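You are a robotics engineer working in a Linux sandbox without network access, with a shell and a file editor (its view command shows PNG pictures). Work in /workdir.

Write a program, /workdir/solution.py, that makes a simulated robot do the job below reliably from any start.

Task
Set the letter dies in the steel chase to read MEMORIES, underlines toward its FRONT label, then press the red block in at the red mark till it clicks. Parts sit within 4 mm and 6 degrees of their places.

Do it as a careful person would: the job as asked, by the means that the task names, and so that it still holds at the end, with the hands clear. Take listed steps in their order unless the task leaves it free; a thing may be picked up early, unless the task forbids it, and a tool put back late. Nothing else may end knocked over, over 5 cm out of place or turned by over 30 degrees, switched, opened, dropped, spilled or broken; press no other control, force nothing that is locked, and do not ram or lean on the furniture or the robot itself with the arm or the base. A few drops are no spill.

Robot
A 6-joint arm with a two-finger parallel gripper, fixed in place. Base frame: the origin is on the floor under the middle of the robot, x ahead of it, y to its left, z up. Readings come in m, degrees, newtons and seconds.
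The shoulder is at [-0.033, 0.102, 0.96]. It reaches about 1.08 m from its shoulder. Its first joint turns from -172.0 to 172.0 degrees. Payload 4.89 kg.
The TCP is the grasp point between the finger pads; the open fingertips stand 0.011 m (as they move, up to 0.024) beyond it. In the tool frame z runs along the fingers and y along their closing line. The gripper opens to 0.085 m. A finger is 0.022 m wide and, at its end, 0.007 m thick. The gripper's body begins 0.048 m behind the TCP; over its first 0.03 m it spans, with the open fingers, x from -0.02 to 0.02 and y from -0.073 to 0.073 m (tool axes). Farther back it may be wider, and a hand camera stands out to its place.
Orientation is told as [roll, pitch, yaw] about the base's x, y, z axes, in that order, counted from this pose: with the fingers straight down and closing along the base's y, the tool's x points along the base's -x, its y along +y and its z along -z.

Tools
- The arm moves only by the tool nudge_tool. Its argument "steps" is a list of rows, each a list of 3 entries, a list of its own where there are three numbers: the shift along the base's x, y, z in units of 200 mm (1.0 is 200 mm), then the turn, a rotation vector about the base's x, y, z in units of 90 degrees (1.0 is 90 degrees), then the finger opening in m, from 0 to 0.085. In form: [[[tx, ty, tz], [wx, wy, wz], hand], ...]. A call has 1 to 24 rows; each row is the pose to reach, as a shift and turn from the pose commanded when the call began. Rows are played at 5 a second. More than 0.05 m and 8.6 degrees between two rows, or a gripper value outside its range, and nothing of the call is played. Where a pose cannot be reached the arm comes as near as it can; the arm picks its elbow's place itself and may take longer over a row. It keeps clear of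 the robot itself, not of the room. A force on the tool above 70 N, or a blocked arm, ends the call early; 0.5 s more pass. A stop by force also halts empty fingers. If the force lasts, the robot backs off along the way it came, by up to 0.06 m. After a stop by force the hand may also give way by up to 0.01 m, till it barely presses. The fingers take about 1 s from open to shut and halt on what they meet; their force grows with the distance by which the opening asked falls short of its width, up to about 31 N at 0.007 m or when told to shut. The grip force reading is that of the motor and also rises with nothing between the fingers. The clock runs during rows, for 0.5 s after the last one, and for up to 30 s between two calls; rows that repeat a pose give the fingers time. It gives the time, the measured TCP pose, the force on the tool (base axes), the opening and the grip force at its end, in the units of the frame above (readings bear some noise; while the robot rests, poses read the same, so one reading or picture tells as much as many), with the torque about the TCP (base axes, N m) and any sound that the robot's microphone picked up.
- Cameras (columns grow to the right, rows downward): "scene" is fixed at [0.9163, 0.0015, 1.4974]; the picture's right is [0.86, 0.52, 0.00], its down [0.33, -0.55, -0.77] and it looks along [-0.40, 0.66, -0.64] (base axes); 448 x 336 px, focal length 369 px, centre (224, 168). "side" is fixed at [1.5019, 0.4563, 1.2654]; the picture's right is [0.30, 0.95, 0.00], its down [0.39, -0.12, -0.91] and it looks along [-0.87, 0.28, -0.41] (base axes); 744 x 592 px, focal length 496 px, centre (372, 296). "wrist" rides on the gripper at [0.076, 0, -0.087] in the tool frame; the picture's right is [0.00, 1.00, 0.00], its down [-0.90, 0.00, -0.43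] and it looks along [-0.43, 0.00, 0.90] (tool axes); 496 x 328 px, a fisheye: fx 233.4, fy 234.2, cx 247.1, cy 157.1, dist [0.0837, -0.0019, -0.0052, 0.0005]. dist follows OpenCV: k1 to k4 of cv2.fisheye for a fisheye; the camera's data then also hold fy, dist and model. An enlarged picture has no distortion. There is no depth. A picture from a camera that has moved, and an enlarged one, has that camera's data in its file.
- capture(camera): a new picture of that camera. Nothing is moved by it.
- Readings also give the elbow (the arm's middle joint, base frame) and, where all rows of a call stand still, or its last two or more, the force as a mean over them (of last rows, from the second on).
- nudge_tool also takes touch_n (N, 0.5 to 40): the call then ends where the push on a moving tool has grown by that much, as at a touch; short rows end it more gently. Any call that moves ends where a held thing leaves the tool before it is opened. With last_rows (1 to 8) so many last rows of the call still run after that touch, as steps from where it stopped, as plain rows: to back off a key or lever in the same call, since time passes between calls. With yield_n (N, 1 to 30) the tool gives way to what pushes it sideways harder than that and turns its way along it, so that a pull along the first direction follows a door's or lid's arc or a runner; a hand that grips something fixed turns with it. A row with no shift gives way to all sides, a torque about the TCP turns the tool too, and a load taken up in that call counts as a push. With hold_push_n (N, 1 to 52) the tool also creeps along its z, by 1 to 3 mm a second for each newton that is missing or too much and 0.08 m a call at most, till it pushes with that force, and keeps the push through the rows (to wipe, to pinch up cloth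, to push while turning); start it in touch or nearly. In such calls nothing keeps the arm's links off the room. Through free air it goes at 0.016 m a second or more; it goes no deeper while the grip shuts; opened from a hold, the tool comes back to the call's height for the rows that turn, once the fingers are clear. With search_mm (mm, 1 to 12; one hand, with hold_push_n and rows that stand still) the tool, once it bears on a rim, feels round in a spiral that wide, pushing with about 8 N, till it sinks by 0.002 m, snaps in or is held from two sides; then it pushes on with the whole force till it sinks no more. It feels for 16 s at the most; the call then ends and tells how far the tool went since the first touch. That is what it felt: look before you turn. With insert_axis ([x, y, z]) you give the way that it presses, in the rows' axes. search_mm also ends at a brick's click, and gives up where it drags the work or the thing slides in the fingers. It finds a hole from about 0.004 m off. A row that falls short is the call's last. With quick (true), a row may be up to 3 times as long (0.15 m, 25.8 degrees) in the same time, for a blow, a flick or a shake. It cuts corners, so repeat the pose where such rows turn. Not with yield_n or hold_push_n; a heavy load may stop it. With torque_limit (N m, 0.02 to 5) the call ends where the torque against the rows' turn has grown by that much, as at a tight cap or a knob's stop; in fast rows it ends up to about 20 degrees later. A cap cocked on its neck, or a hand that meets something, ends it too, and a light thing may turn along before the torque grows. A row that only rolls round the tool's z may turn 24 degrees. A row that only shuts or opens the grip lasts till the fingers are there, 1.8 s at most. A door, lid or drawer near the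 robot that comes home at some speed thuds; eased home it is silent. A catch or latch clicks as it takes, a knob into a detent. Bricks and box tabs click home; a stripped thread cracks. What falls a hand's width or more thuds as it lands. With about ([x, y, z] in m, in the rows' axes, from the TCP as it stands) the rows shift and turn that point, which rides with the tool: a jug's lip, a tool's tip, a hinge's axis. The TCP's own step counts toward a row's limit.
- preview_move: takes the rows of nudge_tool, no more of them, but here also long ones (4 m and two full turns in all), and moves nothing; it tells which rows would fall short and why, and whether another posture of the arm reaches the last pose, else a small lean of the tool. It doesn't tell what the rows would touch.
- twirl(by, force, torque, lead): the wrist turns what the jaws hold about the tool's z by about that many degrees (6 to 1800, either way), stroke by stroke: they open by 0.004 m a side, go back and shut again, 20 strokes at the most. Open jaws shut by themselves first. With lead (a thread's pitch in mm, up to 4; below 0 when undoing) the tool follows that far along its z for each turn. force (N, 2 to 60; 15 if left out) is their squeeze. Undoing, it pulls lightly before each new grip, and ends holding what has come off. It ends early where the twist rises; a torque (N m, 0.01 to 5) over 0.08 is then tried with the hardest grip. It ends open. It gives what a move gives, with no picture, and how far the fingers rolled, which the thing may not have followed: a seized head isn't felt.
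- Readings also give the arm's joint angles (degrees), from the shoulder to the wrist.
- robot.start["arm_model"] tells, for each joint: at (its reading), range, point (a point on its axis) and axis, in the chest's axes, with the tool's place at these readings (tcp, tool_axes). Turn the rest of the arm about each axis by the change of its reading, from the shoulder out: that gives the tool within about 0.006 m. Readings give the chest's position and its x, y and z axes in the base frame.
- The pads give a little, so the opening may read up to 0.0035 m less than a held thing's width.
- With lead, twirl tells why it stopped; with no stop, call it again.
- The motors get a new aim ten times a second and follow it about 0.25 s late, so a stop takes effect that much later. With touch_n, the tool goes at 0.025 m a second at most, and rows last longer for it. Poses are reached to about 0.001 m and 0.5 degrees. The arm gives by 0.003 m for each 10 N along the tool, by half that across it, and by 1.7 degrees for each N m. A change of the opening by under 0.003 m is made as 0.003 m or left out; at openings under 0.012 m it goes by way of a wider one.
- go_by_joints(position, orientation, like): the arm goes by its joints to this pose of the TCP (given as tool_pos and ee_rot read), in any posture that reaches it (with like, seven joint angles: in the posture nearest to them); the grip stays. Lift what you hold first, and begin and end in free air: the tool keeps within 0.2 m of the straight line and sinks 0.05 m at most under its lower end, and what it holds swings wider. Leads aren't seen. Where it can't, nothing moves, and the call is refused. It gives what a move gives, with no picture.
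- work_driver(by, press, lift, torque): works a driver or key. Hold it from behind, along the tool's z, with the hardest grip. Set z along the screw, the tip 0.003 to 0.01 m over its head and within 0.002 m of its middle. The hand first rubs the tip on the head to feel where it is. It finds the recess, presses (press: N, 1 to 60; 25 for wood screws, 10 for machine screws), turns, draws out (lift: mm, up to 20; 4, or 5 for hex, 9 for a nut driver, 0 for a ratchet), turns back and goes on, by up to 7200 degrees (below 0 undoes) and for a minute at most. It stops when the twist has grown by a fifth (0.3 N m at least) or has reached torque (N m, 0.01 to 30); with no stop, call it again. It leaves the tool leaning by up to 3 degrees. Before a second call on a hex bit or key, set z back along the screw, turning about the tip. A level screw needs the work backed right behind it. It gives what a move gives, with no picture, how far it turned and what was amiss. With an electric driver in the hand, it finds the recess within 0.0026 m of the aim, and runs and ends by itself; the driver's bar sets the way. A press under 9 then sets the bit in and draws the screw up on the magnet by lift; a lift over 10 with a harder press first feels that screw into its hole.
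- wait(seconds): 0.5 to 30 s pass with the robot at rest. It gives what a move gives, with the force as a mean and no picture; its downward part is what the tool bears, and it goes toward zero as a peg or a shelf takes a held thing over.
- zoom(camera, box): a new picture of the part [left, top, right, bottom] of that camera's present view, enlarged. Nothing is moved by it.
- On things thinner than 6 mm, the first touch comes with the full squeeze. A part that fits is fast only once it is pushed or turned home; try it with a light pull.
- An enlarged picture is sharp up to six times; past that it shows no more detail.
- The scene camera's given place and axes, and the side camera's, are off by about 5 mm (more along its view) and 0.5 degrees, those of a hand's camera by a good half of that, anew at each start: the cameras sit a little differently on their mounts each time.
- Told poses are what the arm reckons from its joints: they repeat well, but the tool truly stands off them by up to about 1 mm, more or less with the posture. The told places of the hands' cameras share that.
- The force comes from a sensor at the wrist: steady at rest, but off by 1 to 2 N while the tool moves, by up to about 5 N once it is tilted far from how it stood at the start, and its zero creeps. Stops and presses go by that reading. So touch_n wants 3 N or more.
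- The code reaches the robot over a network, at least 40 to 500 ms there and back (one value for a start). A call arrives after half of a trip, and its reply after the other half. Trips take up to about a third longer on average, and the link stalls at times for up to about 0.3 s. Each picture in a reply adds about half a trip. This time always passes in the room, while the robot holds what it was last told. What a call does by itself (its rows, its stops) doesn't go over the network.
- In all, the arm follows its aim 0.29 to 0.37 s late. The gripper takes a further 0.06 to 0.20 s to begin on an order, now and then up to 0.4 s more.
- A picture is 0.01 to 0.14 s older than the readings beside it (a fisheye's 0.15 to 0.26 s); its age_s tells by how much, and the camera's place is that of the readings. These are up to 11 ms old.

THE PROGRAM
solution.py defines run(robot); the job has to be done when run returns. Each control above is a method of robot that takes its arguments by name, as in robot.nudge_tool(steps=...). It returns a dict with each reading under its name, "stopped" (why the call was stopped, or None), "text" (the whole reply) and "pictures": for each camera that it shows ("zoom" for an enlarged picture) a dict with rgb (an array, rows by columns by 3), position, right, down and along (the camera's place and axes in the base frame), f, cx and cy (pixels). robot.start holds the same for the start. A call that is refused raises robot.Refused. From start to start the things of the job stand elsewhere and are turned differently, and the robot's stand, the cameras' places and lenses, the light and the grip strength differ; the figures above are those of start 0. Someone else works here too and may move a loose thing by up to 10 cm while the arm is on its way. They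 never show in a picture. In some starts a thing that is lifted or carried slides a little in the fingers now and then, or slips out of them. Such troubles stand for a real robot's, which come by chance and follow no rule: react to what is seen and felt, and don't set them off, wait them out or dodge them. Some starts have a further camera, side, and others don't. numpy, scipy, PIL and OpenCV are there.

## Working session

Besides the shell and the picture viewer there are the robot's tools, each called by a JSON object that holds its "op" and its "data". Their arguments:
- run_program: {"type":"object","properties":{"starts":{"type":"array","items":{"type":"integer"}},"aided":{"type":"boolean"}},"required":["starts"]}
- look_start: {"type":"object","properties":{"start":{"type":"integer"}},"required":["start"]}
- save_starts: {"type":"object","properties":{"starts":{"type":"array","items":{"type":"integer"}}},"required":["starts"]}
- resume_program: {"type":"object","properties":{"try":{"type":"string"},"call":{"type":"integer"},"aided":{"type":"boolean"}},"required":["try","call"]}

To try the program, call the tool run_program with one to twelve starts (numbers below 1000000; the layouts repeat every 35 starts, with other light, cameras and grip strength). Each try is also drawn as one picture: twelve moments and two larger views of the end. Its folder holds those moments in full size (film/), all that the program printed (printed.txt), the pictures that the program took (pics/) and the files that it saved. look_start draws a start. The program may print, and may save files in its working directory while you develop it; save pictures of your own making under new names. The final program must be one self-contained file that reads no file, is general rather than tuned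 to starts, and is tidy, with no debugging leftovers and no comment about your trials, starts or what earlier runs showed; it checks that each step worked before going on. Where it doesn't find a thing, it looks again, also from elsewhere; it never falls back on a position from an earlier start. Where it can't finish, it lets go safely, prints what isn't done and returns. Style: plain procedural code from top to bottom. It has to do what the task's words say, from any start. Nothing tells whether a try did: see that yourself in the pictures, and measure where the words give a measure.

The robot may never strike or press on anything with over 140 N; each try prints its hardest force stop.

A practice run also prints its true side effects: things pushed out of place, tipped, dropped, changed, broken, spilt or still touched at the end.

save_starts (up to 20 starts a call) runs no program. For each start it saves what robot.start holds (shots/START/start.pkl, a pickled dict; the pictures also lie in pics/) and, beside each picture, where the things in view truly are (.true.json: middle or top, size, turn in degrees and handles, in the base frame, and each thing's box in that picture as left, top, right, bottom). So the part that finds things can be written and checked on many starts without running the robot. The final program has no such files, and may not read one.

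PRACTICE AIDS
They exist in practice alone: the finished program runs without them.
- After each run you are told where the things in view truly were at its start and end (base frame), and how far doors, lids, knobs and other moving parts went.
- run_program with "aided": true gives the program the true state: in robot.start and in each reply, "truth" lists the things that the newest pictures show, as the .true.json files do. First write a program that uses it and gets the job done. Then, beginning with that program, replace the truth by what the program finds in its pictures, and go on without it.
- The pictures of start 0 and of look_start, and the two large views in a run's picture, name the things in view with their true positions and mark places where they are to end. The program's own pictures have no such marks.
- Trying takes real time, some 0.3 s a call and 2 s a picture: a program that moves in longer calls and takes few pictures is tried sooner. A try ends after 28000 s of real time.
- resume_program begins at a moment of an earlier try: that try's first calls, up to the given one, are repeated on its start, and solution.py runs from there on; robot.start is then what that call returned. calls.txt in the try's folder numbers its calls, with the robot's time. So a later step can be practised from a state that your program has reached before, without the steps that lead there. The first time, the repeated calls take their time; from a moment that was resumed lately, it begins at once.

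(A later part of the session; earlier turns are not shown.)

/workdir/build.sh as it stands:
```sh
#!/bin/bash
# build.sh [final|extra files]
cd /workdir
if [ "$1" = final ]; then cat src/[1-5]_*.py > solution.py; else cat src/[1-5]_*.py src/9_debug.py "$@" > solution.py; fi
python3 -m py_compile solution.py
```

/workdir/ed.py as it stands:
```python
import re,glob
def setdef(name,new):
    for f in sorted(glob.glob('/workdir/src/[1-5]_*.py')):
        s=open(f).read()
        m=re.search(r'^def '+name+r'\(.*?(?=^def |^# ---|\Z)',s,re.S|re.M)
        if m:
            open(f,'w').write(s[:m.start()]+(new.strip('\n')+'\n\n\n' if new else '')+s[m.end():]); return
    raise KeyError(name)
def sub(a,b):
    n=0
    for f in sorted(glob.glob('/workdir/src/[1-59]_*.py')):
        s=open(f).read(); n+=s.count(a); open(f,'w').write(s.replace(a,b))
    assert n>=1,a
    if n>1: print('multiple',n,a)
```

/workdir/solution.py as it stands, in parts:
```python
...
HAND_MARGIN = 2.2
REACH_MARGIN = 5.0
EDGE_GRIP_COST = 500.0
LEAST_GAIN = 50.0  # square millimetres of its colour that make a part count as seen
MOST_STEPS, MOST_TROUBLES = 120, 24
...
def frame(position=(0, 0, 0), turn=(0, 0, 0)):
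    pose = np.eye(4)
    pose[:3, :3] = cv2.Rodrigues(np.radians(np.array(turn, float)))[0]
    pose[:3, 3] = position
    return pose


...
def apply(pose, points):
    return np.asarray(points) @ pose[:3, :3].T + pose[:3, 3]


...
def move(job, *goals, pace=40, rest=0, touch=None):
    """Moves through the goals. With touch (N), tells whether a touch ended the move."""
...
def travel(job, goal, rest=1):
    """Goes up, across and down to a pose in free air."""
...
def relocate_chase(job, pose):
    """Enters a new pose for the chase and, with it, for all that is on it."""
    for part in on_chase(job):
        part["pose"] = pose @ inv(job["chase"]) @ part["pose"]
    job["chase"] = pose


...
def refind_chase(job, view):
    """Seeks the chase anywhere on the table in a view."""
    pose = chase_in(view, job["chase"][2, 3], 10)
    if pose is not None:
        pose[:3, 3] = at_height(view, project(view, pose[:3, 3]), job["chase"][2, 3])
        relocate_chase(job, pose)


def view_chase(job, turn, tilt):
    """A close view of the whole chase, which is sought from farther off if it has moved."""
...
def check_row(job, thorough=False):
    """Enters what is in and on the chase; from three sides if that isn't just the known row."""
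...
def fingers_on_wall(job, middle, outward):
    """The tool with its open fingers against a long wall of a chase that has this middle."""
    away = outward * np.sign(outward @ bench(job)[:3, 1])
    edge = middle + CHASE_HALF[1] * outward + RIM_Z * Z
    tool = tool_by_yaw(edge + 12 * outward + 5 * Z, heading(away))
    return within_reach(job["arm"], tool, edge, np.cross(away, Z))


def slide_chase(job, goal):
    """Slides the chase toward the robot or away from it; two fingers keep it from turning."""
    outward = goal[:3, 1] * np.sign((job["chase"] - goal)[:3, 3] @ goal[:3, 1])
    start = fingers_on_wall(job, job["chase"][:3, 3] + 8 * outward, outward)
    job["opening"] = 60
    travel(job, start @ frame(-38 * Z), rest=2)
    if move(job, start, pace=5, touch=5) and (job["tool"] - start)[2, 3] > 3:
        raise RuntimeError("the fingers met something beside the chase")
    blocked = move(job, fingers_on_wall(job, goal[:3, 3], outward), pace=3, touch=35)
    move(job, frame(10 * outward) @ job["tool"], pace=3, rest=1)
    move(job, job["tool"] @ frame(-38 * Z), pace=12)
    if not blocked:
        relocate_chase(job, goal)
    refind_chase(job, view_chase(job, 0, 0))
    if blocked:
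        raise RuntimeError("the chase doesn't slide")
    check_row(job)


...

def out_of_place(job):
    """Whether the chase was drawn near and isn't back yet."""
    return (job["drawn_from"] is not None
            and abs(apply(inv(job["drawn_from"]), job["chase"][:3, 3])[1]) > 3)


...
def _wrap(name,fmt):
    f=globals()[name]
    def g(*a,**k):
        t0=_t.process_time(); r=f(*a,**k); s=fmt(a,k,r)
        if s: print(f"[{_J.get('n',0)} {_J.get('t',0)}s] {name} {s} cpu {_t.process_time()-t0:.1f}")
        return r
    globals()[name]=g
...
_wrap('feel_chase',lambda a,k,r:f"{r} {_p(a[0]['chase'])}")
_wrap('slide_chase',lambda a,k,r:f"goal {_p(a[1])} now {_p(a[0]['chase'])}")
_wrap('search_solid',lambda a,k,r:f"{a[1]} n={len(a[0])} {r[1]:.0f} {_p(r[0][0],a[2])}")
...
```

```bash
cd /workdir && cat src/2_vision.py
```

```text
# ---------------------------------------------------------------- pictures

def make_view(picture, mount):
    """A picture with its camera's pose; mount corrects the pose that is told."""
    axes = np.column_stack([picture[name] for name in ("right", "down", "along")])
    told = frame(1000 * np.array(picture["position"]),
                 Rotation.from_matrix(axes).as_rotvec(degrees=True))
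    rgb = np.float32(picture["rgb"])
    return dict(picture, rgb=rgb, told=told, pose=told @ mount,
                hidden=0 * rgb[..., 0], depth=0 * rgb[..., 0] + FAR)


def fisheye_radius(view, off_axis):
    return off_axis * np.polyval([*view["dist"][::-1], 1], off_axis ** 2)


def project(view, points):
    local = (points - view["pose"][:3, 3]) @ view["pose"][:3, :3]
    across, depth = local[..., :2], local[..., 2:]
    if view.get("model") == "fisheye":
        off_axis = np.arctan2(norm(across, axis=-1, keepdims=True), depth)
        flat = unit(across) * fisheye_radius(view, off_axis)
    else:
        flat = across / np.maximum(depth, 1)
    return flat * [view["f"], view.get("fy", view["f"])] + [view["cx"], view["cy"]]


def ray(view, pixel):
    flat = (np.array(pixel) - [view["cx"], view["cy"]]) / [view["f"], view.get("fy", view["f"])]
    if view.get("model") == "fisheye":
        angles = np.linspace(0, 1.5, 300)
        flat = unit(flat) * np.tan(np.interp(norm(flat), fisheye_radius(view, angles), angles))
    return view["pose"][:3, :3] @ unit(np.append(flat, 1))


def at_height(view, pixel, z):
    eye, way = view["pose"][:3, 3], ray(view, pixel)
    return eye + way * (z - eye[2]) / min(way[2], -0.05)


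def pixels_per_mm(view, point):
    return view["f"] / norm(point - view["pose"][:3, 3])


def sample(image, pixels, outside=0.0):
    where = np.float32(pixels.reshape(-1, pixels.shape[-2], 2) - 0.5)
    values = cv2.remap(image, where, None, cv2.INTER_LINEAR, borderValue=outside)
    return values.reshape(pixels.shape[:-1] + image.shape[2:])


def in_front(view, points):
    """Which points lie before all that is known to stand in a view."""
    depth = sample(view["depth"], project(view, points))
    return norm(points - view["pose"][:3, 3], axis=-1) < depth + 1


def blurred(image, sigma):
    return cv2.GaussianBlur(image, (0, 0), max(float(sigma), 0.2))


def correlation(values, pattern):
    values = values - values.mean(axis=-1, keepdims=True)
    return unit(values) @ unit(pattern - pattern.mean())


def silhouette(view, solids):
    """A mask of what the convex solids, each given by its corners, cover in a view."""
    mask = np.zeros(view["rgb"].shape[:2], np.uint8)
    for corners in solids:
        pixels = np.clip(project(view, corners.reshape(-1, 3)) - 0.5, -9000, 9000)
        cv2.fillConvexPoly(mask, cv2.convexHull(np.int32(16 * pixels)), 1, shift=4)
    return mask


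def box_depth(view, pose, box):
    """How far each pixel's ray goes until it meets a box, which is given by two corners."""
    rows, columns = np.indices(view["depth"].shape) + 0.5
    rays = unit(np.dstack([columns - view["cx"], rows - view["cy"], 0 * rows + view["f"]]))
    eye = inv(pose) @ view["pose"]
    crossings = (box[:, None, None] - eye[:3, 3]) / (rays @ eye[:3, :3].T + 1e-9)
    enters, leaves = crossings.min(axis=0).max(axis=2), crossings.max(axis=0).min(axis=2)
    return np.float32(np.where(enters < leaves, enters, FAR))


def solids_of(parts):
    return [apply(part["pose"], part_corners(part["kind"]) * 1.08) for part in parts]


def redness(view):
    red, green, blue = cv2.split(blurred(view["rgb"], 0.7))
    return (red - green - np.abs(green - blue)) / (red + green + blue + 30)


def colour_mask(view, kind):
    """The pixels that have the red of the block, or the brass of the dies."""
    if kind == BLOCK:
        return redness(view) > 0.15
    red, green, blue = cv2.split(blurred(view["rgb"], 1))
    return ((green - blue) / (green + blue + 16) > 0.45) & (green > 0.4 * red) & (green < 1.2 * red)


# ---------------------------------------------------------------- fitting models to pictures

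def trace_edges(view, pose, edges, reach):
    """Seeks a model's edges up to reach from where they are expected in a view."""
    scale = pixels_per_mm(view, pose[:3, 3])
    points, ways = [], []
    for start, end in edges:
        count = int(norm(end - start) / 1.5)
        points += [start + (end - start) * (k + 1) / (count + 1) for k in range(count)]
        ways += [unit(end - start)] * count
    points, ways = np.array(points), np.array(ways)
    pixels = project(view, apply(pose, points))
    along = unit(project(view, apply(pose, points + ways)) - pixels)
    normals = along[:, ::-1] * [-1, 1]
    steps = np.arange(-reach * scale - 2.5, reach * scale + 2.6, 0.25)
    lines = pixels[:, None] + steps[:, None] * normals[:, None]
    profile = np.mean([sample(view["rgb"], lines + k * along[:, None]) for k in range(-2, 3)], 0)
    contrast = norm(ndimage.gaussian_filter1d(profile, 4, axis=1, order=1), axis=2)[:, 6:-6]
    best = contrast.argmax(axis=1)
    in_sight = sample(view["hidden"], lines, outside=1.0).max(axis=1) < 0.5
    in_sight &= in_front(view, apply(pose, points))
    found = in_sight & (contrast.max(axis=1) > 0.25) & (best > 0) & (best < contrast.shape[1] - 1)
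    pixels = pixels + steps[best + 6, None] * normals
    return dict(points=points[found], normals=normals[found], pixels=pixels[found],
                noise=max(0.4, 0.12 * scale), expected=in_sight.sum())


def edge_misfit(view, pose, trace):
    offsets = project(view, apply(pose, trace["points"])) - trace["pixels"]
    return (offsets * trace["normals"]).sum(axis=1) / trace["noise"]


def fit_edges(views, pose, kind, spread, reaches=(2.5, 1.5, 1.2)):
    """Fits a part, or the chase for kind None. Gives the pose and the share of edges met."""
    for reach in reaches:
        traces = []
        for view in views:
            eye = apply(inv(pose), view["pose"][:3, 3])
            edges = part_edges(kind, eye) if kind else chase_edges()
            traces.append(trace_edges(view, pose, edges, reach))

        def misfit(values):
            return np.concatenate([edge_misfit(view, adjusted(pose, values), trace)
                                   for view, trace in zip(views, traces)])

        pose = adjusted(pose, solve(misfit, spread))
    met = np.sum(np.abs(misfit(np.zeros(6))) < 2.5)
    return pose, met / max(sum(trace["expected"] for trace in traces), 20)


def support(view, kind, pose):
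    """How strongly a view bears out the edges, and the letter, of a part at this pose."""
    ends = project(view, apply(pose, part_edges(kind, apply(inv(pose), view["pose"][:3, 3]))))
    ways = ends[:, 1] - ends[:, 0]
    pixels = np.linspace(ends[:, 0], ends[:, 1], 14, axis=1)[:, 1:-1]
    across = unit(ways[:, None, ::-1]) * [-1, 1] * 0.7 * pixels_per_mm(view, pose[:3, 3])
    inner, outer = (np.sqrt(sample(view["rgb"], pixels + side * across)) for side in (1, -1))
    jumps = norm((inner - outer).reshape(-1, 3, 4, 3).mean(axis=2), axis=2)
    strength = np.average(np.log1p(2 * jumps).mean(axis=1), weights=norm(ways, axis=1))
    if kind in FACES:
        face = np.sqrt(sample(view["rgb"], project(view, apply(pose, face_points(1))))[..., 1])
        strength += correlation(blurred(face, 0.6).ravel(), blurred(FACES[kind], 0.6).ravel())
    return strength


def fit_mount(views, chases, guess, height_leeway):
    """Finds how the wrist camera sits from several views and the chase's pose in each."""
    traces = [trace_edges(view, pose, chase_edges(), 0.8) for view, pose in zip(views, chases)]

    def misfit(values):
        mount, chase = adjusted(frame(), values[:6]), adjusted(guess, values[6:])
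        return np.concatenate([edge_misfit(dict(view, pose=view["told"] @ mount), chase, trace)
                               for view, trace in zip(views, traces)])

    values = solve(misfit, [3, 3, 3, 0.3, 0.3, 0.3, 10, 10, height_leeway, 0, 0, 2], rounds=25)
    met = np.mean(np.abs(misfit(values)) < 2.5)
    return adjusted(frame(), values[:6]), adjusted(guess, values[6:]), met


def spot_chase(view, height, leeway):
    """The likeliest pose of the chase near a height, from its mark and label, with its score."""
    shades = [(grid([*range(-44, 54, 8), 77, 82], [-24, -18.5], [LABEL_Z]), 1.0),
              (grid([-83, -75, -67, -59, -51], [-26, -16], [LABEL_Z]), 0.85),
              (grid([-83.5], [-24, -22, -20, -18], [LABEL_Z]), 0.85),
              (grid([-79, -72, -65, -58, -51], [-21], [LABEL_Z]), 0.6),
              (grid([61, 65, 69], [-23, -19], [LABEL_Z]), 0.15),
              (grid([-93, -90.5, -88, 89, 92], [-25, -21, -17], [RIM_Z]), 0.3),
              (grid(range(-66, 67, 12), [-30, -12, -5, 6], [RIM_Z]), 0.25)]
    points = np.concatenate([group for group, _ in shades]) - MARK_MIDDLE
    pattern = np.concatenate([np.full(len(group), shade) for group, shade in shades])
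    yaws = np.arange(0, 360, 1.5)
    fans = np.array([apply(frame(turn=yaw * Z), points) for yaw in yaws])
    red = blurred(redness(view), 0.8) * (view["hidden"] == 0)
    green = blurred(view["rgb"][..., 1], 0.5)
    marks = []
    for level in (0.06, 0.2):
        blobs, count = ndimage.label(red > level)
        numbers = np.arange(1, count + 1)
        for number in numbers[np.argsort(-ndimage.sum(red ** 3, blobs, numbers))[:12]]:
            rows, columns = np.nonzero(blobs == number)
            way = ray(view, [columns.mean() + 0.5, rows.mean() + 0.5])
            marks.append((way, len(rows), red[rows, columns].max()))
    best = (0.0, None)
    for way, area, vividness in marks:
        for distance in np.geomspace(120, 2400, 150):
            mark = view["pose"][:3, 3] + way * distance
            expected = -175 * way[2] * (view["f"] / distance) ** 2
            if abs(mark[2] - LABEL_Z - height) > leeway or not 0.3 * expected < area < 4 * expected:
                continue
            values = sample(green, project(view, mark + fans), outside=128.0)
            scores = correlation(values, pattern) + min(vividness, 0.3)
            if scores.max() > best[0]:
                best = (scores.max(), frame(mark, yaws[scores.argmax()] * Z) @ frame(-MARK_MIDDLE))
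    return best


def face_points(fineness):
    xs = (np.arange(14 * fineness) + 0.5) / fineness - 7
    ys = 10 - (np.arange(20 * fineness) + 0.5) / fineness
    return np.stack(np.broadcast_arrays(xs[None], ys[:, None], FACE_Z), axis=-1)


def fit_face(views, pose, letter, spread):
    """Fits a die by its printed face. Gives the pose and the least likeness in the views."""
    points = face_points(3)
    pattern = blurred(FACES[letter], 0.6).ravel()
    x, y, _ = face_points(1).reshape(-1, 3).T
    shadings = np.column_stack([pattern, pattern * x, pattern * y, np.ones_like(x), x, y])
    lighting, _ = np.linalg.qr(shadings)
    images = [blurred(view["rgb"][..., 1], 0.12 * pixels_per_mm(view, pose[:3, 3]))
              for view in views]

    def patches(values):
        world = apply(adjusted(pose, values), points)
        cells = [sample(image, project(view, world)).reshape(20, 3, 14, 3).mean(axis=(1, 3))
                 for view, image in zip(views, images)]
        return np.array([blurred(cell, 0.6).ravel() for cell in cells])

    def misfit(values):
        seen = patches(values)
        rest = seen - seen @ lighting @ lighting.T
        return (rest / (0.2 * seen.std(axis=1, keepdims=True) + 0.1)).ravel()

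    values = solve(misfit, spread, rounds=7)
    return adjusted(pose, values), correlation(patches(values), pattern).min()


def read_dies(view, middle, radius):
    """The dies that show their letters near a point, taken to have them at its height."""
    steps = np.arange(-radius, radius) + 0.5
    plane = middle + np.stack(np.broadcast_arrays(steps[None], -steps[:, None], 0.0), axis=-1)
    image = blurred(view["rgb"][..., 1], 0.55 * pixels_per_mm(view, middle))
    flat = np.pad(sample(image, project(view, plane)), radius // 2, mode="edge")
    centre = (len(flat) - 1) / 2
    hits = []
    for yaw in range(0, 360, 10):
        turn = cv2.getRotationMatrix2D((centre, centre), -yaw, 1)
        upright = cv2.warpAffine(flat, turn, flat.shape)
        variance = cv2.blur(upright ** 2, (14, 20)) - cv2.blur(upright, (14, 20)) ** 2
        for letter, face in FACES.items():
            scores = cv2.matchTemplate(upright, blurred(face, 0.7), cv2.TM_CCOEFF_NORMED)
            peaks = (scores > 0.65) & (scores == cv2.dilate(scores, None))
            for row, column in np.argwhere(peaks & (variance[10:-9, 7:-6] > 60)):
                offset = [column + 6.5 - centre, centre - row - 9.5, -FACE_Z]
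                hits.append((scores[row, column], letter, frame(middle, yaw * Z) @ frame(offset)))
    hits.sort(key=lambda hit: -hit[0])
    dies = []
    while hits:
        rivals = [norm((pose - hits[0][2])[:3, 3]) < 10 for _, _, pose in hits]
        readings = []
        for _, letter, pose in list(itertools.compress(hits, rivals))[:6]:
            pose, _ = fit_face([view], pose, letter, [2, 2, 0, 0, 0, 10])
            _, likeness = fit_face([view], pose, letter, [20, 20, 20, 1, 1, 5])
            readings.append(dict(kind=letter, pose=pose, likeness=likeness))
        dies.append(max(readings, key=lambda die: die["likeness"]))
        hits = [hit for hit, rival in zip(hits, rivals) if not rival]
    return [die for die in dies if die["likeness"] > 0.92]


def blobs_of(mask):
    """The patches of a mask, each as its own mask with its middle pixel."""
    mask = cv2.morphologyEx(np.uint8(mask), cv2.MORPH_OPEN, np.ones((3, 3), np.uint8))
    count, numbers, stats, middles = cv2.connectedComponentsWithStats(mask)
    return [(numbers == k, middles[k] + 0.5) for k in range(1, count) if stats[k, 4] > 80]


def colour_gain(views, kind, poses):
    """For each pose, the area where a part would cover its own colour less the rest of it."""
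    cells = np.linspace(-0.8, 0.8, 5)
    cube = np.concatenate([np.roll(grid([-1, 1], cells, cells), axis, axis=1) for axis in range(3)])
    printed = (cube[:, 2] == 1) & (kind != BLOCK)
    turns = poses[:, :3, :3].transpose(0, 2, 1)
    points = cube * PART_HALF @ turns + poses[:, None, :3, 3]
    facets = 0.16 * PART_HALF.prod() / PART_HALF * np.trunc(cube) @ turns
    gains = []
    for view in views:
        areas = np.maximum((facets * unit(view["pose"][:3, 3] - points)).sum(axis=2), 0)
        votes = sample(view["votes"], project(view, points))
        votes = np.where(printed, -0.5 * np.maximum(votes, 0), votes)
        gains.append((areas * votes * in_front(view, points)).sum(axis=1))
    return np.mean(gains, axis=0)


def search_solid(views, kind, chase, middle, half):
    """Poses, best first, that explain most of a kind's colour in a box of the chase's frame."""
    def rated(poses):
        places = np.clip(poses[:, :3, 3], middle - half, middle + half)
        on_top = (np.abs(places[:, :2]) < CHASE_HALF[:2]).all(axis=1)
        places[:, 2] = np.where(on_top, np.clip(places[:, 2], 15, 49), np.clip(places[:, 2], 7, 19))
        poses[:, :3, 3] = places
        return poses, colour_gain(views, kind, chase @ poses)

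    def climbed(poses, steps):
        poses, gains = rated(poses)
        for step in steps:
            shifts, turns = chance.normal(0, step, (2, len(poses), 3))
            tried, values = rated(poses @ frames(shifts, 6 * turns))
            poses[values > gains], gains = tried[values > gains], np.maximum(values, gains)
        return poses[np.argsort(-gains)], gains.max()

    chance = np.random.default_rng(0)
    shifts, turns = chance.uniform(-1, 1, (2, 5000, 3))
    poses, _ = climbed(frames(middle + half * shifts, 150 * turns), [])
    poses, _ = climbed(poses[:250], np.linspace(3, 1.5, 30))
    poses, _ = climbed(poses[:60], np.linspace(1.5, 0.5, 40))
    # The part's sides are so alike that any of them may have been taken for another.
    quarter_turns = frames(np.zeros((24, 3)), Rotation.create_group("O").as_rotvec(degrees=True))
    poses, gain = climbed(np.concatenate(poses[:3, None] @ quarter_turns), np.linspace(1, 0.3, 50))
    return chase @ poses, gain


def laid_flat(pose, table_z):
    """The pose of a part that rests on the table with the face that is nearest to it."""
    up = pose[:3, np.abs(pose[2, :3]).argmax()]
    up = up * np.sign(up[2])
    pose = turned(pose, pose[:3, 3], angle(up, Z) * unit(np.cross(up, Z)))
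    pose[2, 3] = table_z + PART_HALF @ np.abs(pose[2, :3])
    return pose


def fit_solid(views, kind, chase, pose):
    """Refines a part's rough pose by its edges. Gives the fit's merit and the pose."""
    flat, spread = laid_flat(pose, chase[2, 3]), np.array([2, 2, 2, 6, 6, 6])
    nearly_flat = norm(turn_between(pose, flat)) < 15 and abs((pose - flat)[2, 3]) < 4
    if nearly_flat or any(np.abs(inv(chase) @ pose)[:2, 3] > CHASE_HALF[:2] + 18):
        up = np.abs(flat[2, :3]).round()
        pose, spread = flat, spread * np.append(1 - up, up)
    pose, met = fit_edges(views, pose, kind, spread, (2, 1.2, 0.8))
    merits = []
    for view in views:
        votes = view["votes"] * silhouette(view, [apply(pose, part_corners(kind))])
        merits.append(votes.sum() / pixels_per_mm(view, pose[:3, 3]) ** 2
                      + 100 * (met + support(view, kind, pose)))
    return np.mean(merits) + colour_gain(views, kind, pose[None])[0], pose
```

```bash
cd /workdir && cp -r src src_029 && python3 - <<'EOF'
from ed import *
setdef('slide_chase', '''
def off_by(job, goal):
    """How far the chase stands from a goal, across its slot."""
    return apply(inv(goal), job["chase"][:3, 3])[1]


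def push_chase(job, goal):
    """Pushes the chase toward the robot or away from it; two fingers keep it from turning."""
    outward = goal[:3, 1] * np.sign(off_by(job, goal))
    start = fingers_on_wall(job, job["chase"][:3, 3] + 8 * outward, outward)
    end = fingers_on_wall(job, goal[:3, 3], outward)
    job["opening"] = 60
    travel(job, start @ frame(-38 * Z), rest=2)
    if move(job, start, pace=5, touch=5) and (job["tool"] - start)[2, 3] > 3:
        raise RuntimeError("the fingers met something beside the chase")
    # The arm gives under the push, which the second move makes up for.
    blocked = move(job, end, pace=3, touch=35) or move(job, end, pace=1, touch=20)
    move(job, frame(10 * outward) @ job["tool"], pace=3, rest=1)
    move(job, job["tool"] @ frame(-38 * Z), pace=12)
    if not blocked:
        relocate_chase(job, goal)
    refind_chase(job, view_chase(job, 0, 0))
    if blocked:
        raise RuntimeError("the chase doesn't slide")


def slide_chase(job, goal):
    for _ in range(3):
        if abs(off_by(job, goal)) > 2.5:
            push_chase(job, goal)
    if abs(off_by(job, goal)) > CHASE_LEEWAY:
        raise RuntimeError("the chase didn't get to its place")
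    check_row(job)
''')
setdef('out_of_place', '''
def out_of_place(job):
    """Whether the chase was drawn near and isn't back yet."""
    return job["drawn_from"] is not None and abs(off_by(job, job["drawn_from"])) > CHASE_LEEWAY
''')
sub("REACH_MARGIN = 5.0\n","REACH_MARGIN = 5.0\nCHASE_LEEWAY = 6.0\n")
sub("_wrap('slide_chase'","_wrap('push_chase'")
EOF
./build.sh; grep -n "slide_chase\|push_chase" solution.py; sed -n 350,376p runs/029_start2461/calls.txt | cut -c1-100
```

```text
1352:def push_chase(job, goal):
1372:def slide_chase(job, goal):
1375:            push_chase(job, goal)
1452:    slide_chase(job, frame(-way * bench(job)[:3, 1]) @ job["chase"])
1550:                slide_chase(job, job["drawn_from"])
1605:_wrap('push_chase',lambda a,k,r:f"goal {_p(a[1])} now {_p(a[0]['chase'])}")
350 720.1 s nudge_tool
351 723.3 s nudge_tool
352 726.1 s nudge_tool
353 728.8 s nudge_tool
354 730.8 s nudge_tool
355 734.4 s nudge_tool
356 734.5 s zoom
357 738.2 s nudge_tool
358 738.3 s zoom
359 743.8 s nudge_tool
360 743.9 s zoom
361 753.5 s nudge_tool
362 755.9 s nudge_tool
363 760.0 s nudge_tool
364 761.8 s nudge_tool
365 763.4 s nudge_tool
366 764.9 s nudge_tool
367 765.2 s zoom
368 767.3 s nudge_tool
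369 767.4 s zoom
370 771.1 s nudge_tool
371 771.2 s zoom
372 776.6 s nudge_tool
373 776.7 s zoom
374 786.3 s nudge_tool
375 788.6 s nudge_tool
376 790.4 s nudge_tool
```

{"op": "run_program", "data": {"starts": [3021,3059,3093,3134,3175,3199]}}

```text
start 3021: the program ran to its end; ended at 671 s after 326 calls; force stops 0; side effects: none; picture: runs/030_start3021/film.png
truly, at the start (base frame, m): steel chase middle [0.795, 0.627, 0.769], turned -64.0 degrees; letter die middle [0.721, 0.481, 0.773], turned -7.0 degrees; letter die middle [0.717, 0.564, 0.773], turned -97.0 degrees; letter die middle [0.569, 0.647, 0.773], turned -114.0 degrees; letter die middle [0.681, 0.595, 0.773], turned 48.0 degrees; letter die middle [0.661, 0.552, 0.773], turned -76.0 degrees; letter die middle [0.799, 0.408, 0.773], turned -112.0 degrees; letter die middle [0.775, 0.495, 0.773], turned 143.0 degrees; letter die middle [0.633, 0.651, 0.773], turned -21.0 degrees; locking block middle [0.838, 0.439, 0.768], turned -132.0 degrees
truly, at the end (base frame, m): steel chase middle [0.795, 0.628, 0.769], turned -64.0 degrees; letter die middle [0.766, 0.686, 0.781], turned -64.0 degrees; letter die middle [0.773, 0.672, 0.781], turned -64.0 degrees; letter die middle [0.781, 0.657, 0.781], turned -64.0 degrees; letter die middle [0.788, 0.643, 0.781], turned -64.0 degrees; letter die middle [0.795, 0.629, 0.781], turned -64.0 degrees; letter die middle [0.802, 0.614, 0.781], turned -64.0 degrees; letter die middle [0.808, 0.6, 0.781], turned -64.0 degrees; letter die middle [0.815, 0.585, 0.781], turned -64.0 degrees; locking block middle [0.823, 0.569, 0.781], turned 115.0 degrees; card tag middle [1.03, 0.814, 0.761], turned -48.0 degrees; card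 tag middle [0.981, 0.872, 0.761], turned -42.0 degrees; card tag middle [1.085, 0.763, 0.761], turned -43.0 degrees; window frame middle [0.623, 0.942, 0.761], turned -49.0 degrees; tulle piece middle [0.907, 0.962, 0.763], its own corners [[0.836, 0.969, 0.76], [0.917, 0.897, 0.76], [0.976, 0.954, 0.76], [0.895, 1.025, 0.76]], 100% lying open; window backing middle [0.701, 1.017, 0.761], turned -44.0 degrees
truly, parts that move: album cover turns from 0 (shut) to 255 (open) degrees: 24.8 at the start, 24.8 to 24.8 on the way, 24.8 at the end; striped album page turns from 0 (shut) to 255 (open) degrees: 9.3 at the start, 9.3 to 9.3 on the way, 9.3 at the end; flowered album page turns from 0 (shut) to 255 (open) degrees: 9.6 at the start, 9.6 to 9.6 on the way, 9.6 at the end; dotted album page turns from 0 (shut) to 255 (open) degrees: 2.8 at the start, 2.8 to 2.8 on the way, 2.8 at the end
305    TEXT 305 heard: snap
326 Done: the chase reads MEMORIES and the red block has clicked in.

start 3059: the program ran to its end; ended at 695 s after 294 calls; force stops 0; side effects: none; picture: runs/030_start3059/film.png
truly, at the start (base frame, m): steel chase middle [0.786, 0.649, 0.769], turned -48.0 degrees; letter die middle [0.771, 0.439, 0.773], turned -47.0 degrees; letter die middle [0.743, 0.584, 0.773], turned -103.0 degrees; letter die middle [0.658, 0.605, 0.773], turned -46.0 degrees; letter die middle [0.692, 0.652, 0.773], turned 79.0 degrees; letter die middle [0.561, 0.612, 0.773], turned 115.0 degrees; letter die middle [0.651, 0.48, 0.773], turned -135.0 degrees; letter die middle [0.628, 0.541, 0.773], turned 56.0 degrees; letter die middle [0.579, 0.663, 0.773], turned 4.0 degrees; locking block middle [0.726, 0.487, 0.768], turned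 71.0 degrees
truly, at the end (base frame, m): steel chase middle [0.786, 0.649, 0.769], turned -48.0 degrees; letter die middle [0.763, 0.673, 0.781], turned -48.0 degrees; letter die middle [0.753, 0.685, 0.781], turned -48.0 degrees; letter die middle [0.742, 0.697, 0.781], turned -48.0 degrees; letter die middle [0.774, 0.661, 0.781], turned -48.0 degrees; letter die middle [0.785, 0.65, 0.781], turned -48.0 degrees; letter die middle [0.796, 0.638, 0.781], turned -48.0 degrees; letter die middle [0.806, 0.625, 0.781], turned -48.0 degrees; letter die middle [0.817, 0.613, 0.781], turned -48.0 degrees; locking block middle [0.829, 0.6, 0.781], turned 132.0 degrees; card tag middle [1.016, 0.808, 0.761], turned -52.0 degrees; card tag middle [0.972, 0.87, 0.761], turned -46.0 degrees; card tag middle [1.067, 0.753, 0.761], turned -47.0 degrees; window frame middle [0.62, 0.967, 0.761], turned -53.0 degrees; tulle piece middle [0.904, 0.965, 0.763], its own corners [[0.834, 0.977, 0.76], [0.909, 0.9, 0.76], [0.972, 0.952, 0.76], [0.898, 1.029, 0.76]], 100% lying open; window backing middle [0.703, 1.036, 0.761], turned -48.0 degrees
truly, parts that move: large tulle bow knot turns from 0 (shut) to 188 (open) degrees: 0 at the start, 0 to 0 on the way, 0 at the end; album cover turns from 0 (shut) to 255 (open) degrees: 24.8 at the start, 24.8 to 24.8 on the way, 24.8 at the end; striped album page turns from 0 (shut) to 255 (open) degrees: 9.3 at the start, 9.3 to 9.3 on the way, 9.3 at the end; flowered album page turns from 0 (shut) to 255 (open) degrees: 9.6 at the start, 9.6 to 9.6 on the way, 9.6 at the end
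272    TEXT 272 heard: snap
294 Done: the chase reads MEMORIES and the red block has clicked in.

start 3093: the program ran to its end; ended at 621 s after 270 calls; force stops 0; side effects: none; picture: runs/030_start3093/film.png
truly, at the start (base frame, m): steel chase middle [0.764, 0.566, 0.769], turned -27.0 degrees; letter die middle [0.715, 0.425, 0.773], turned 79.0 degrees; letter die middle [0.681, 0.682, 0.773], turned 9.0 degrees; letter die middle [0.519, 0.623, 0.773], turned -4.0 degrees; letter die middle [0.75, 0.458, 0.773], turned 53.0 degrees; letter die middle [0.587, 0.626, 0.773], turned 160.0 degrees; letter die middle [0.748, 0.371, 0.773], turned -119.0 degrees; letter die middle [0.56, 0.542, 0.773], turned 162.0 degrees; letter die middle [0.573, 0.676, 0.773], turned -13.0 degrees; locking block middle [0.832, 0.404, 0.768], turned -61.0 degrees
truly, at the end (base frame, m): steel chase middle [0.763, 0.565, 0.769], turned -27.0 degrees; letter die middle [0.705, 0.593, 0.781], turned -27.0 degrees; letter die middle [0.719, 0.586, 0.781], turned -27.0 degrees; letter die middle [0.734, 0.579, 0.781], turned -27.0 degrees; letter die middle [0.748, 0.572, 0.781], turned -27.0 degrees; letter die middle [0.762, 0.565, 0.781], turned -27.0 degrees; letter die middle [0.777, 0.558, 0.781], turned -27.0 degrees; letter die middle [0.791, 0.55, 0.781], turned -27.0 degrees; letter die middle [0.805, 0.543, 0.781], turned -27.0 degrees; locking block middle [0.821, 0.535, 0.781], turned -27.0 degrees; card tag middle [0.971, 0.801, 0.761], turned -45.0 degrees; card tag middle [1.028, 0.752, 0.761], turned -40.0 degrees; card tag middle [0.919, 0.857, 0.761], turned -39.0 degrees; tulle piece middle [0.841, 0.943, 0.763], its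 own corners [[0.769, 0.946, 0.76], [0.854, 0.879, 0.76], [0.91, 0.938, 0.76], [0.826, 1.006, 0.76]], 100% lying open; large tulle bow middle [1.151, 0.475, 0.956], its own corners [[1.187, 0.429, 0.947], [1.141, 0.482, 0.978], [1.128, 0.491, 0.924], [1.117, 0.515, 0.932]], 33% lying open; window frame middle [0.558, 0.91, 0.761], turned -46.0 degrees
truly, parts that move: album cover turns from 0 (shut) to 255 (open) degrees: 24.8 at the start, 24.8 to 24.8 on the way, 24.8 at the end; striped album page turns from 0 (shut) to 255 (open) degrees: 9.3 at the start, 9.3 to 9.3 on the way, 9.3 at the end; flowered album page turns from 0 (shut) to 255 (open) degrees: 9.6 at the start, 9.6 to 9.6 on the way, 9.6 at the end; dotted album page turns from 0 (shut) to 255 (open) degrees: 2.8 at the start, 2.8 to 2.8 on the way, 2.8 at the end
130    TEXT 130 stopped in row 16: the held thing left the tool; the commanded pose is now the measured one
130 Looking again, as a part has slipped out of the fingers.
249    TEXT 249 heard: snap
270 Done: the chase reads MEMORIES and the red block has clicked in.

start 3134: the program ran to its end; ended at 526 s after 242 calls; force stops 0; side effects: none; picture: runs/030_start3134/film.png
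truly, at the start (base frame, m): steel chase middle [0.803, 0.524, 0.769], turned -43.0 degrees; letter die middle [0.679, 0.378, 0.773], turned -71.0 degrees; letter die middle [0.767, 0.456, 0.773], turned -41.0 degrees; letter die middle [0.611, 0.617, 0.773], turned 36.0 degrees; letter die middle [0.641, 0.485, 0.773], turned 10.0 degrees; letter die middle [0.631, 0.54, 0.773], turned -96.0 degrees; letter die middle [0.713, 0.423, 0.773], turned -148.0 degrees; letter die middle [0.691, 0.517, 0.773], turned 135.0 degrees; letter die middle [0.661, 0.586, 0.773], turned -52.0 degrees; locking block middle [0.886, 0.346, 0.768], turned 18.0 degrees
truly, at the end (base frame, m): steel chase middle [0.802, 0.523, 0.769], turned -43.0 degrees; letter die middle [0.754, 0.567, 0.781], turned -43.0 degrees; letter die middle [0.766, 0.556, 0.781], turned -43.0 degrees; letter die middle [0.778, 0.545, 0.781], turned -43.0 degrees; letter die middle [0.79, 0.534, 0.781], turned -43.0 degrees; letter die middle [0.802, 0.524, 0.781], turned -43.0 degrees; letter die middle [0.814, 0.513, 0.781], turned -43.0 degrees; letter die middle [0.825, 0.502, 0.781], turned -43.0 degrees; letter die middle [0.837, 0.491, 0.781], turned -43.0 degrees; locking block middle [0.85, 0.479, 0.781], turned 138.0 degrees; card tag middle [1.025, 0.703, 0.761], turned -52.0 degrees; card tag middle [0.98, 0.764, 0.761], turned -46.0 degrees; card tag middle [1.076, 0.648, 0.761], turned -47.0 degrees; tulle piece middle [0.913, 0.86, 0.763], its own corners [[0.842, 0.871, 0.76], [0.918, 0.794, 0.76], [0.981, 0.847, 0.76], [0.906, 0.924, 0.76]], 100% lying open; window frame middle [0.628, 0.86, 0.761], turned -53.0 degrees; large tulle bow middle [1.165, 0.358, 0.956], its own corners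 [[1.195, 0.308, 0.947], [1.156, 0.366, 0.978], [1.144, 0.377, 0.924], [1.136, 0.402, 0.932]], 33% lying open
truly, parts that move: album cover turns from 0 (shut) to 255 (open) degrees: 24.8 at the start, 24.8 to 24.8 on the way, 24.8 at the end; striped album page turns from 0 (shut) to 255 (open) degrees: 9.3 at the start, 9.3 to 9.3 on the way, 9.3 at the end; flowered album page turns from 0 (shut) to 255 (open) degrees: 9.6 at the start, 9.6 to 9.6 on the way, 9.6 at the end; dotted album page turns from 0 (shut) to 255 (open) degrees: 2.8 at the start, 2.8 to 2.8 on the way, 2.8 at the end
221    TEXT 221 heard: snap
242 Done: the chase reads MEMORIES and the red block has clicked in.

start 3175: the program ran to its end; ended at 482 s after 236 calls; force stops 0; side effects: none; picture: runs/030_start3175/film.png
truly, at the start (base frame, m): steel chase middle [0.753, 0.594, 0.769], turned -42.0 degrees; letter die middle [0.715, 0.486, 0.773], turned -30.0 degrees; letter die middle [0.637, 0.567, 0.773], turned -24.0 degrees; letter die middle [0.532, 0.53, 0.773], turned -37.0 degrees; letter die middle [0.701, 0.54, 0.773], turned 61.0 degrees; letter die middle [0.57, 0.646, 0.773], turned -25.0 degrees; letter die middle [0.677, 0.431, 0.773], turned -111.0 degrees; letter die middle [0.6, 0.607, 0.773], turned 83.0 degrees; letter die middle [0.62, 0.67, 0.773], turned -21.0 degrees; locking block middle [0.842, 0.459, 0.773], turned -80.0 degrees
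truly, at the end (base frame, m): steel chase middle [0.753, 0.594, 0.769], turned -42.0 degrees; letter die middle [0.704, 0.637, 0.781], turned -42.0 degrees; letter die middle [0.716, 0.627, 0.781], turned -42.0 degrees; letter die middle [0.728, 0.616, 0.781], turned -42.0 degrees; letter die middle [0.74, 0.606, 0.781], turned -42.0 degrees; letter die middle [0.752, 0.595, 0.781], turned -42.0 degrees; letter die middle [0.764, 0.584, 0.781], turned -42.0 degrees; letter die middle [0.776, 0.574, 0.781], turned -42.0 degrees; letter die middle [0.788, 0.563, 0.781], turned -42.0 degrees; locking block middle [0.801, 0.551, 0.781], turned 138.0 degrees; card tag middle [0.976, 0.762, 0.761], turned -53.0 degrees; card tag middle [0.932, 0.824, 0.761], turned -47.0 degrees; card tag middle [1.026, 0.706, 0.761], turned -48.0 degrees; tulle piece middle [0.865, 0.92, 0.763], its own corners [[0.795, 0.933, 0.76], [0.869, 0.855, 0.76], [0.933, 0.906, 0.76], [0.859, 0.984, 0.76]], 100% lying open; window frame middle [0.581, 0.924, 0.761], turned -54.0 degrees; large tulle bow middle [1.111, 0.415, 0.956], its own corners [[1.141, 0.365, 0.947], [1.102, 0.424, 0.978], [1.09, 0.435, 0.924], [1.082, 0.46, 0.932]], 33% lying open
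truly, parts that move: album cover turns from 0 (shut) to 255 (open) degrees: 24.8 at the start, 24.8 to 24.8 on the way, 24.8 at the end; striped album page turns from 0 (shut) to 255 (open) degrees: 9.3 at the start, 9.3 to 9.3 on the way, 9.3 at the end; flowered album page turns from 0 (shut) to 255 (open) degrees: 9.6 at the start, 9.6 to 9.6 on the way, 9.6 at the end; dotted album page turns from 0 (shut) to 255 (open) degrees: 2.8 at the start, 2.8 to 2.8 on the way, 2.8 at the end
30    TEXT 30 stopped in row 6: the held thing left the tool; the commanded pose is now the measured one
30 Looking again, as a part has slipped out of the fingers.
215    TEXT 215 heard: snap
236 Done: the chase reads MEMORIES and the red block has clicked in.

start 3199: the program ran to its end; ended at 700 s after 331 calls; force stops 0; side effects: none; picture: runs/030_start3199/film.png
truly, at the start (base frame, m): steel chase middle [0.786, 0.649, 0.769], turned -48.0 degrees; letter die middle [0.771, 0.44, 0.773], turned -47.0 degrees; letter die middle [0.743, 0.584, 0.773], turned -103.0 degrees; letter die middle [0.658, 0.606, 0.773], turned -46.0 degrees; letter die middle [0.692, 0.652, 0.773], turned 79.0 degrees; letter die middle [0.561, 0.612, 0.773], turned 115.0 degrees; letter die middle [0.651, 0.48, 0.773], turned -135.0 degrees; letter die middle [0.628, 0.541, 0.773], turned 56.0 degrees; letter die middle [0.579, 0.663, 0.773], turned 4.0 degrees; locking block middle [0.726, 0.487, 0.768], turned 71.0 degrees
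truly, at the end (base frame, m): steel chase middle [0.787, 0.649, 0.769], turned -48.0 degrees; letter die middle [0.764, 0.674, 0.781], turned -48.0 degrees; letter die middle [0.754, 0.686, 0.781], turned -48.0 degrees; letter die middle [0.743, 0.697, 0.781], turned -48.0 degrees; letter die middle [0.775, 0.662, 0.781], turned -48.0 degrees; letter die middle [0.786, 0.65, 0.781], turned -48.0 degrees; letter die middle [0.797, 0.638, 0.781], turned -48.0 degrees; letter die middle [0.807, 0.626, 0.781], turned -48.0 degrees; letter die middle [0.818, 0.614, 0.781], turned -48.0 degrees; locking block middle [0.83, 0.601, 0.781], turned 132.0 degrees; card tag middle [1.016, 0.808, 0.761], turned -52.0 degrees; card tag middle [0.971, 0.87, 0.761], turned -46.0 degrees; card tag middle [1.067, 0.753, 0.761], turned -47.0 degrees; window frame middle [0.62, 0.967, 0.761], turned -53.0 degrees; tulle piece middle [0.904, 0.965, 0.763], its own corners [[0.834, 0.977, 0.76], [0.909, 0.9, 0.76], [0.972, 0.952, 0.76], [0.898, 1.03, 0.76]], 100% lying open; window backing middle [0.703, 1.036, 0.761], turned -48.0 degrees
truly, parts that move: album cover turns from 0 (shut) to 255 (open) degrees: 24.8 at the start, 24.8 to 24.8 on the way, 24.8 at the end; striped album page turns from 0 (shut) to 255 (open) degrees: 9.3 at the start, 9.3 to 9.3 on the way, 9.3 at the end; flowered album page turns from 0 (shut) to 255 (open) degrees: 9.6 at the start, 9.6 to 9.6 on the way, 9.6 at the end
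309    TEXT 309 heard: snap
331 Done: the chase reads MEMORIES and the red block has clicked in.
```

```bash
cd /workdir; for d in runs/030_*; do echo == $d; grep -E "push_chase|touch_n': (35|20)" $d/log.txt | cut -c1-200 | head -14; done
```

```text
== runs/030_start3021
[218 452.8s] play {'touch_n': 35} stop=False tool [1.2, -3.1, 31.7] [-0.2, -14.0, 89.9] F [1.3, 15.7, 7.0] cpu 0.0
[219 455.4s] play {'touch_n': 20} stop=False tool [0.4, -6.9, 30.2] [-0.1, -13.3, 90.1] F [1.2, 18.4, 11.7] cpu 0.0
[227 465.1s] push_chase goal [750.9, 604.4, 761.2] [0.0, 0.0, -64.2] now [754.5, 605.5, 761.2] [0.0, 0.0, -64.1] cpu 1.6
[230 471.7s] play {'touch_n': 35} stop=False tool [-0.4, 40.2, 26.2] [0.3, -13.0, 89.9] F [-0.7, 9.2, -0.6] cpu 0.0
[231 473.1s] play {'touch_n': 20} stop=False tool [0.0, 39.2, 26.4] [0.0, -13.4, 89.6] F [1.9, 12.5, 0.6] cpu 0.0
[239 482.5s] push_chase goal [750.9, 604.4, 761.2] [0.0, 0.0, -64.2] now [753.7, 604.9, 761.2] [0.0, 0.0, -64.4] cpu 1.5
[242 489.2s] play {'touch_n': 35} stop=False tool [-0.4, 40.4, 25.3] [0.4, -13.5, 89.9] F [-0.2, 10.4, -1.1] cpu 0.0
[243 490.4s] play {'touch_n': 20} stop=False tool [-0.3, 40.4, 25.5] [0.1, -13.0, 89.9] F [0.0, 11.4, -2.2] cpu 0.0
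[247 495.4s] push_chase goal [750.9, 604.4, 761.2] [0.0, 0.0, -64.2] now [753.3, 604.9, 761.2] [0.0, 0.0, -64.4] cpu 1.0
[315 652.2s] play {'touch_n': 35} stop=False tool [-1.9, -1.5, 24.0] [-0.0, -3.3, 90.4] F [0.9, -17.7, 5.6] cpu 0.0
[316 654.2s] play {'touch_n': 20} stop=False tool [-1.5, 3.9, 23.6] [0.1, -3.8, 90.1] F [1.6, -18.8, 8.1] cpu 0.0
[320 659.2s] push_chase goal [795.9, 626.1, 761.2] [0.0, 0.0, -64.2] now [796.1, 626.6, 761.2] [0.0, 0.0, -64.2] cpu 0.9
== runs/030_start3059
[228 535.8s] play {'touch_n': 35} stop=False tool [0.8, -8.0, 31.5] [0.2, -14.9, 89.7] F [0.4, 15.7, 6.3] cpu 0.0
[229 538.6s] play {'touch_n': 35} stop=False tool [-0.1, -32.2, 25.6] [-0.2, -8.0, 90.0] F [-0.4, 18.5, 7.9] cpu 0.0
[230 540.0s] play {'touch_n': 20} stop=False tool [-0.0, -32.3, 25.6] [-0.2, -8.0, 90.0] F [-0.0, 18.1, 8.3] cpu 0.0
[234 545.7s] push_chase goal [729.6, 598.7, 759.4] [0.0, 0.0, -48.4] now [730.2, 600.0, 759.4] [0.0, 0.0, -48.3] cpu 0.9
[282 671.1s] play {'touch_n': 35} stop=False tool [0.8, 4.0, 24.1] [0.3, -3.1, 89.7] F [0.4, -12.7, 3.6] cpu 0.0
[283 673.8s] play {'touch_n': 35} stop=False tool [0.7, 29.4, 23.1] [0.3, -4.8, 90.2] F [-0.3, -15.2, 6.9] cpu 0.0
[284 675.2s] play {'touch_n': 20} stop=False tool [0.2, 29.9, 22.9] [-0.1, -5.2, 90.1] F [-0.6, -18.1, 8.0] cpu 0.0
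[288 680.8s] push_chase goal [785.6, 648.5, 759.4] [0.0, 0.0, -48.4] now [785.0, 648.6, 759.4] [0.0, 0.0, -48.1] cpu 1.0
== runs/030_start3093
[205 471.1s] play {'touch_n': 35} stop=False tool [-1.0, 11.3, 25.0] [0.1, -1.5, 89.8] F [0.7, 11.1, 1.8] cpu 0.0
[206 472.9s] play {'touch_n': 20} stop=False tool [-0.3, 7.6, 24.4] [0.2, -0.9, 89.6] F [0.1, 10.2, 3.3] cpu 0.0
[210 478.4s] push_chase goal [748.6, 533.4, 759.8] [0.0, 0.0, -26.9] now [748.4, 533.9, 759.8] [0.0, 0.0, -27.1] cpu 0.8
[259 599.6s] play {'touch_n': 35} stop=False tool [1.0, -12.8, 23.9] [-0.1, 0.3, 90.3] F [0.3, -12.4, 3.4] cpu 0.0
[260 601.5s] play {'touch_n': 20} stop=False tool [1.0, -8.7, 24.0] [0.1, 0.2, 90.1] F [0.4, -12.6, 3.2] cpu 0.0
[264 607.0s] push_chase goal [764.5, 564.6, 759.8] [0.0, 0.0, -26.9] now [763.8, 563.1, 759.8] [0.0, 0.0, -26.5] cpu 0.8
== runs/030_start3134
[159 343.6s] play {'touch_n': 35} stop=False tool [-0.4, 21.3, 27.4] [0.2, -5.9, 90.1] F [0.3, 15.6, 2.7] cpu 0.0
[160 345.5s] play {'touch_n': 20} stop=False tool [-0.1, 18.9, 26.5] [0.1, -5.2, 90.0] F [0.5, 17.0, 6.1] cpu 0.0
[164 350.8s] push_chase goal [786.2, 505.5, 760.5] [0.0, 0.0, -42.5] now [787.8, 507.7, 760.5] [0.0, 0.0, -42.3] cpu 0.9
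[167 358.1s] play {'touch_n': 35} stop=False tool [0.5, 41.6, 24.3] [0.1, -5.4, 89.8] F [-0.3, 4.9, -1.1] cpu 0.0
[168 359.4s] play {'touch_n': 20} stop=False tool [0.5, 41.6, 24.4] [-0.1, -5.1, 89.8] F [0.7, 8.4, -1.4] cpu 0.0
[172 364.8s] push_chase goal [786.2, 505.5, 760.5] [0.0, 0.0, -42.5] now [787.9, 508.0, 760.5] [0.0, 0.0, -42.3] cpu 1.0
[175 372.2s] play {'touch_n': 35} stop=False tool [0.8, 41.2, 24.7] [0.3, -5.0, 89.8] F [1.6, 4.7, -0.5] cpu 0.0
[176 373.5s] play {'touch_n': 20} stop=False tool [0.7, 41.1, 24.7] [0.3, -5.1, 89.8] F [1.3, 8.8, 0.7] cpu 0.0
[180 378.9s] push_chase goal [786.2, 505.5, 760.5] [0.0, 0.0, -42.5] now [787.7, 507.9, 760.5] [0.0, 0.0, -42.3] cpu 0.8
[231 505.8s] play {'touch_n': 35} stop=False tool [1.0, -23.8, 23.6] [0.1, 0.3, 90.0] F [0.4, -13.3, 3.3] cpu 0.0
[232 507.5s] play {'touch_n': 20} stop=False tool [0.5, -20.8, 23.2] [-0.0, 0.3, 89.8] F [0.2, -13.9, 4.6] cpu 0.0
[236 512.9s] push_chase goal [803.1, 523.9, 760.5] [0.0, 0.0, -42.5] now [801.9, 523.2, 760.5] [0.0, 0.0, -42.3] cpu 0.9
== runs/030_start3175
[182 368.2s] play {'touch_n': 35} stop=False tool [-0.5, 21.7, 27.6] [-0.2, -6.6, 90.1] F [0.2, 14.3, 2.5] cpu 0.0
[183 370.1s] play {'touch_n': 20} stop=False tool [-0.1, 18.1, 27.7] [0.0, -6.5, 90.1] F [-1.0, 15.4, 8.4] cpu 0.0
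[191 379.3s] push_chase goal [736.8, 575.7, 760.8] [0.0, 0.0, -41.5] now [737.2, 578.5, 760.8] [0.0, 0.0, -41.3] cpu 1.7
[225 463.6s] play {'touch_n': 35} stop=False tool [1.7, -24.6, 23.1] [0.2, 0.4, 89.8] F [-1.0, -15.2, 5.2] cpu 0.0
[226 465.4s] play {'touch_n': 20} stop=False tool [1.6, -19.9, 23.3] [0.1, -0.0, 89.7] F [-0.3, -11.3, 3.0] cpu 0.0
[230 470.3s] push_chase goal [753.4, 594.4, 760.8] [0.0, 0.0, -41.5] now [752.7, 594.9, 760.8] [0.0, 0.0, -41.6] cpu 0.8
== runs/030_start3199
[258 538.5s] play {'touch_n': 35} stop=False tool [-0.0, -6.7, 32.1] [0.2, -15.2, 90.0] F [0.2, 19.0, 6.7] cpu 0.0
[259 541.6s] play {'touch_n': 35} stop=False tool [0.1, -33.9, 23.5] [-0.2, -7.6, 90.0] F [-0.8, 17.4, 5.8] cpu 0.0
[260 543.0s] play {'touch_n': 20} stop=False tool [-0.1, -33.9, 23.5] [-0.2, -7.4, 90.0] F [0.4, 12.1, 5.4] cpu 0.0
[264 548.1s] push_chase goal [729.4, 599.1, 759.9] [0.0, 0.0, -48.3] now [729.5, 598.5, 759.9] [0.0, 0.0, -48.1] cpu 0.8
[319 679.1s] play {'touch_n': 35} stop=False tool [-0.1, 3.6, 23.6] [-0.1, -3.8, 90.0] F [0.0, -16.9, 5.5] cpu 0.0
[320 681.6s] play {'touch_n': 35} stop=False tool [-0.8, 32.5, 23.1] [0.0, -5.9, 90.0] F [-0.0, -16.5, 5.9] cpu 0.0
[321 682.9s] play {'touch_n': 20} stop=False tool [-0.9, 32.5, 22.9] [0.1, -6.4, 89.9] F [0.8, -17.7, 8.6] cpu 0.0
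[325 688.0s] push_chase goal [785.4, 649.0, 759.9] [0.0, 0.0, -48.3] now [785.6, 649.4, 759.9] [0.0, 0.0, -47.9] cpu 0.8
```

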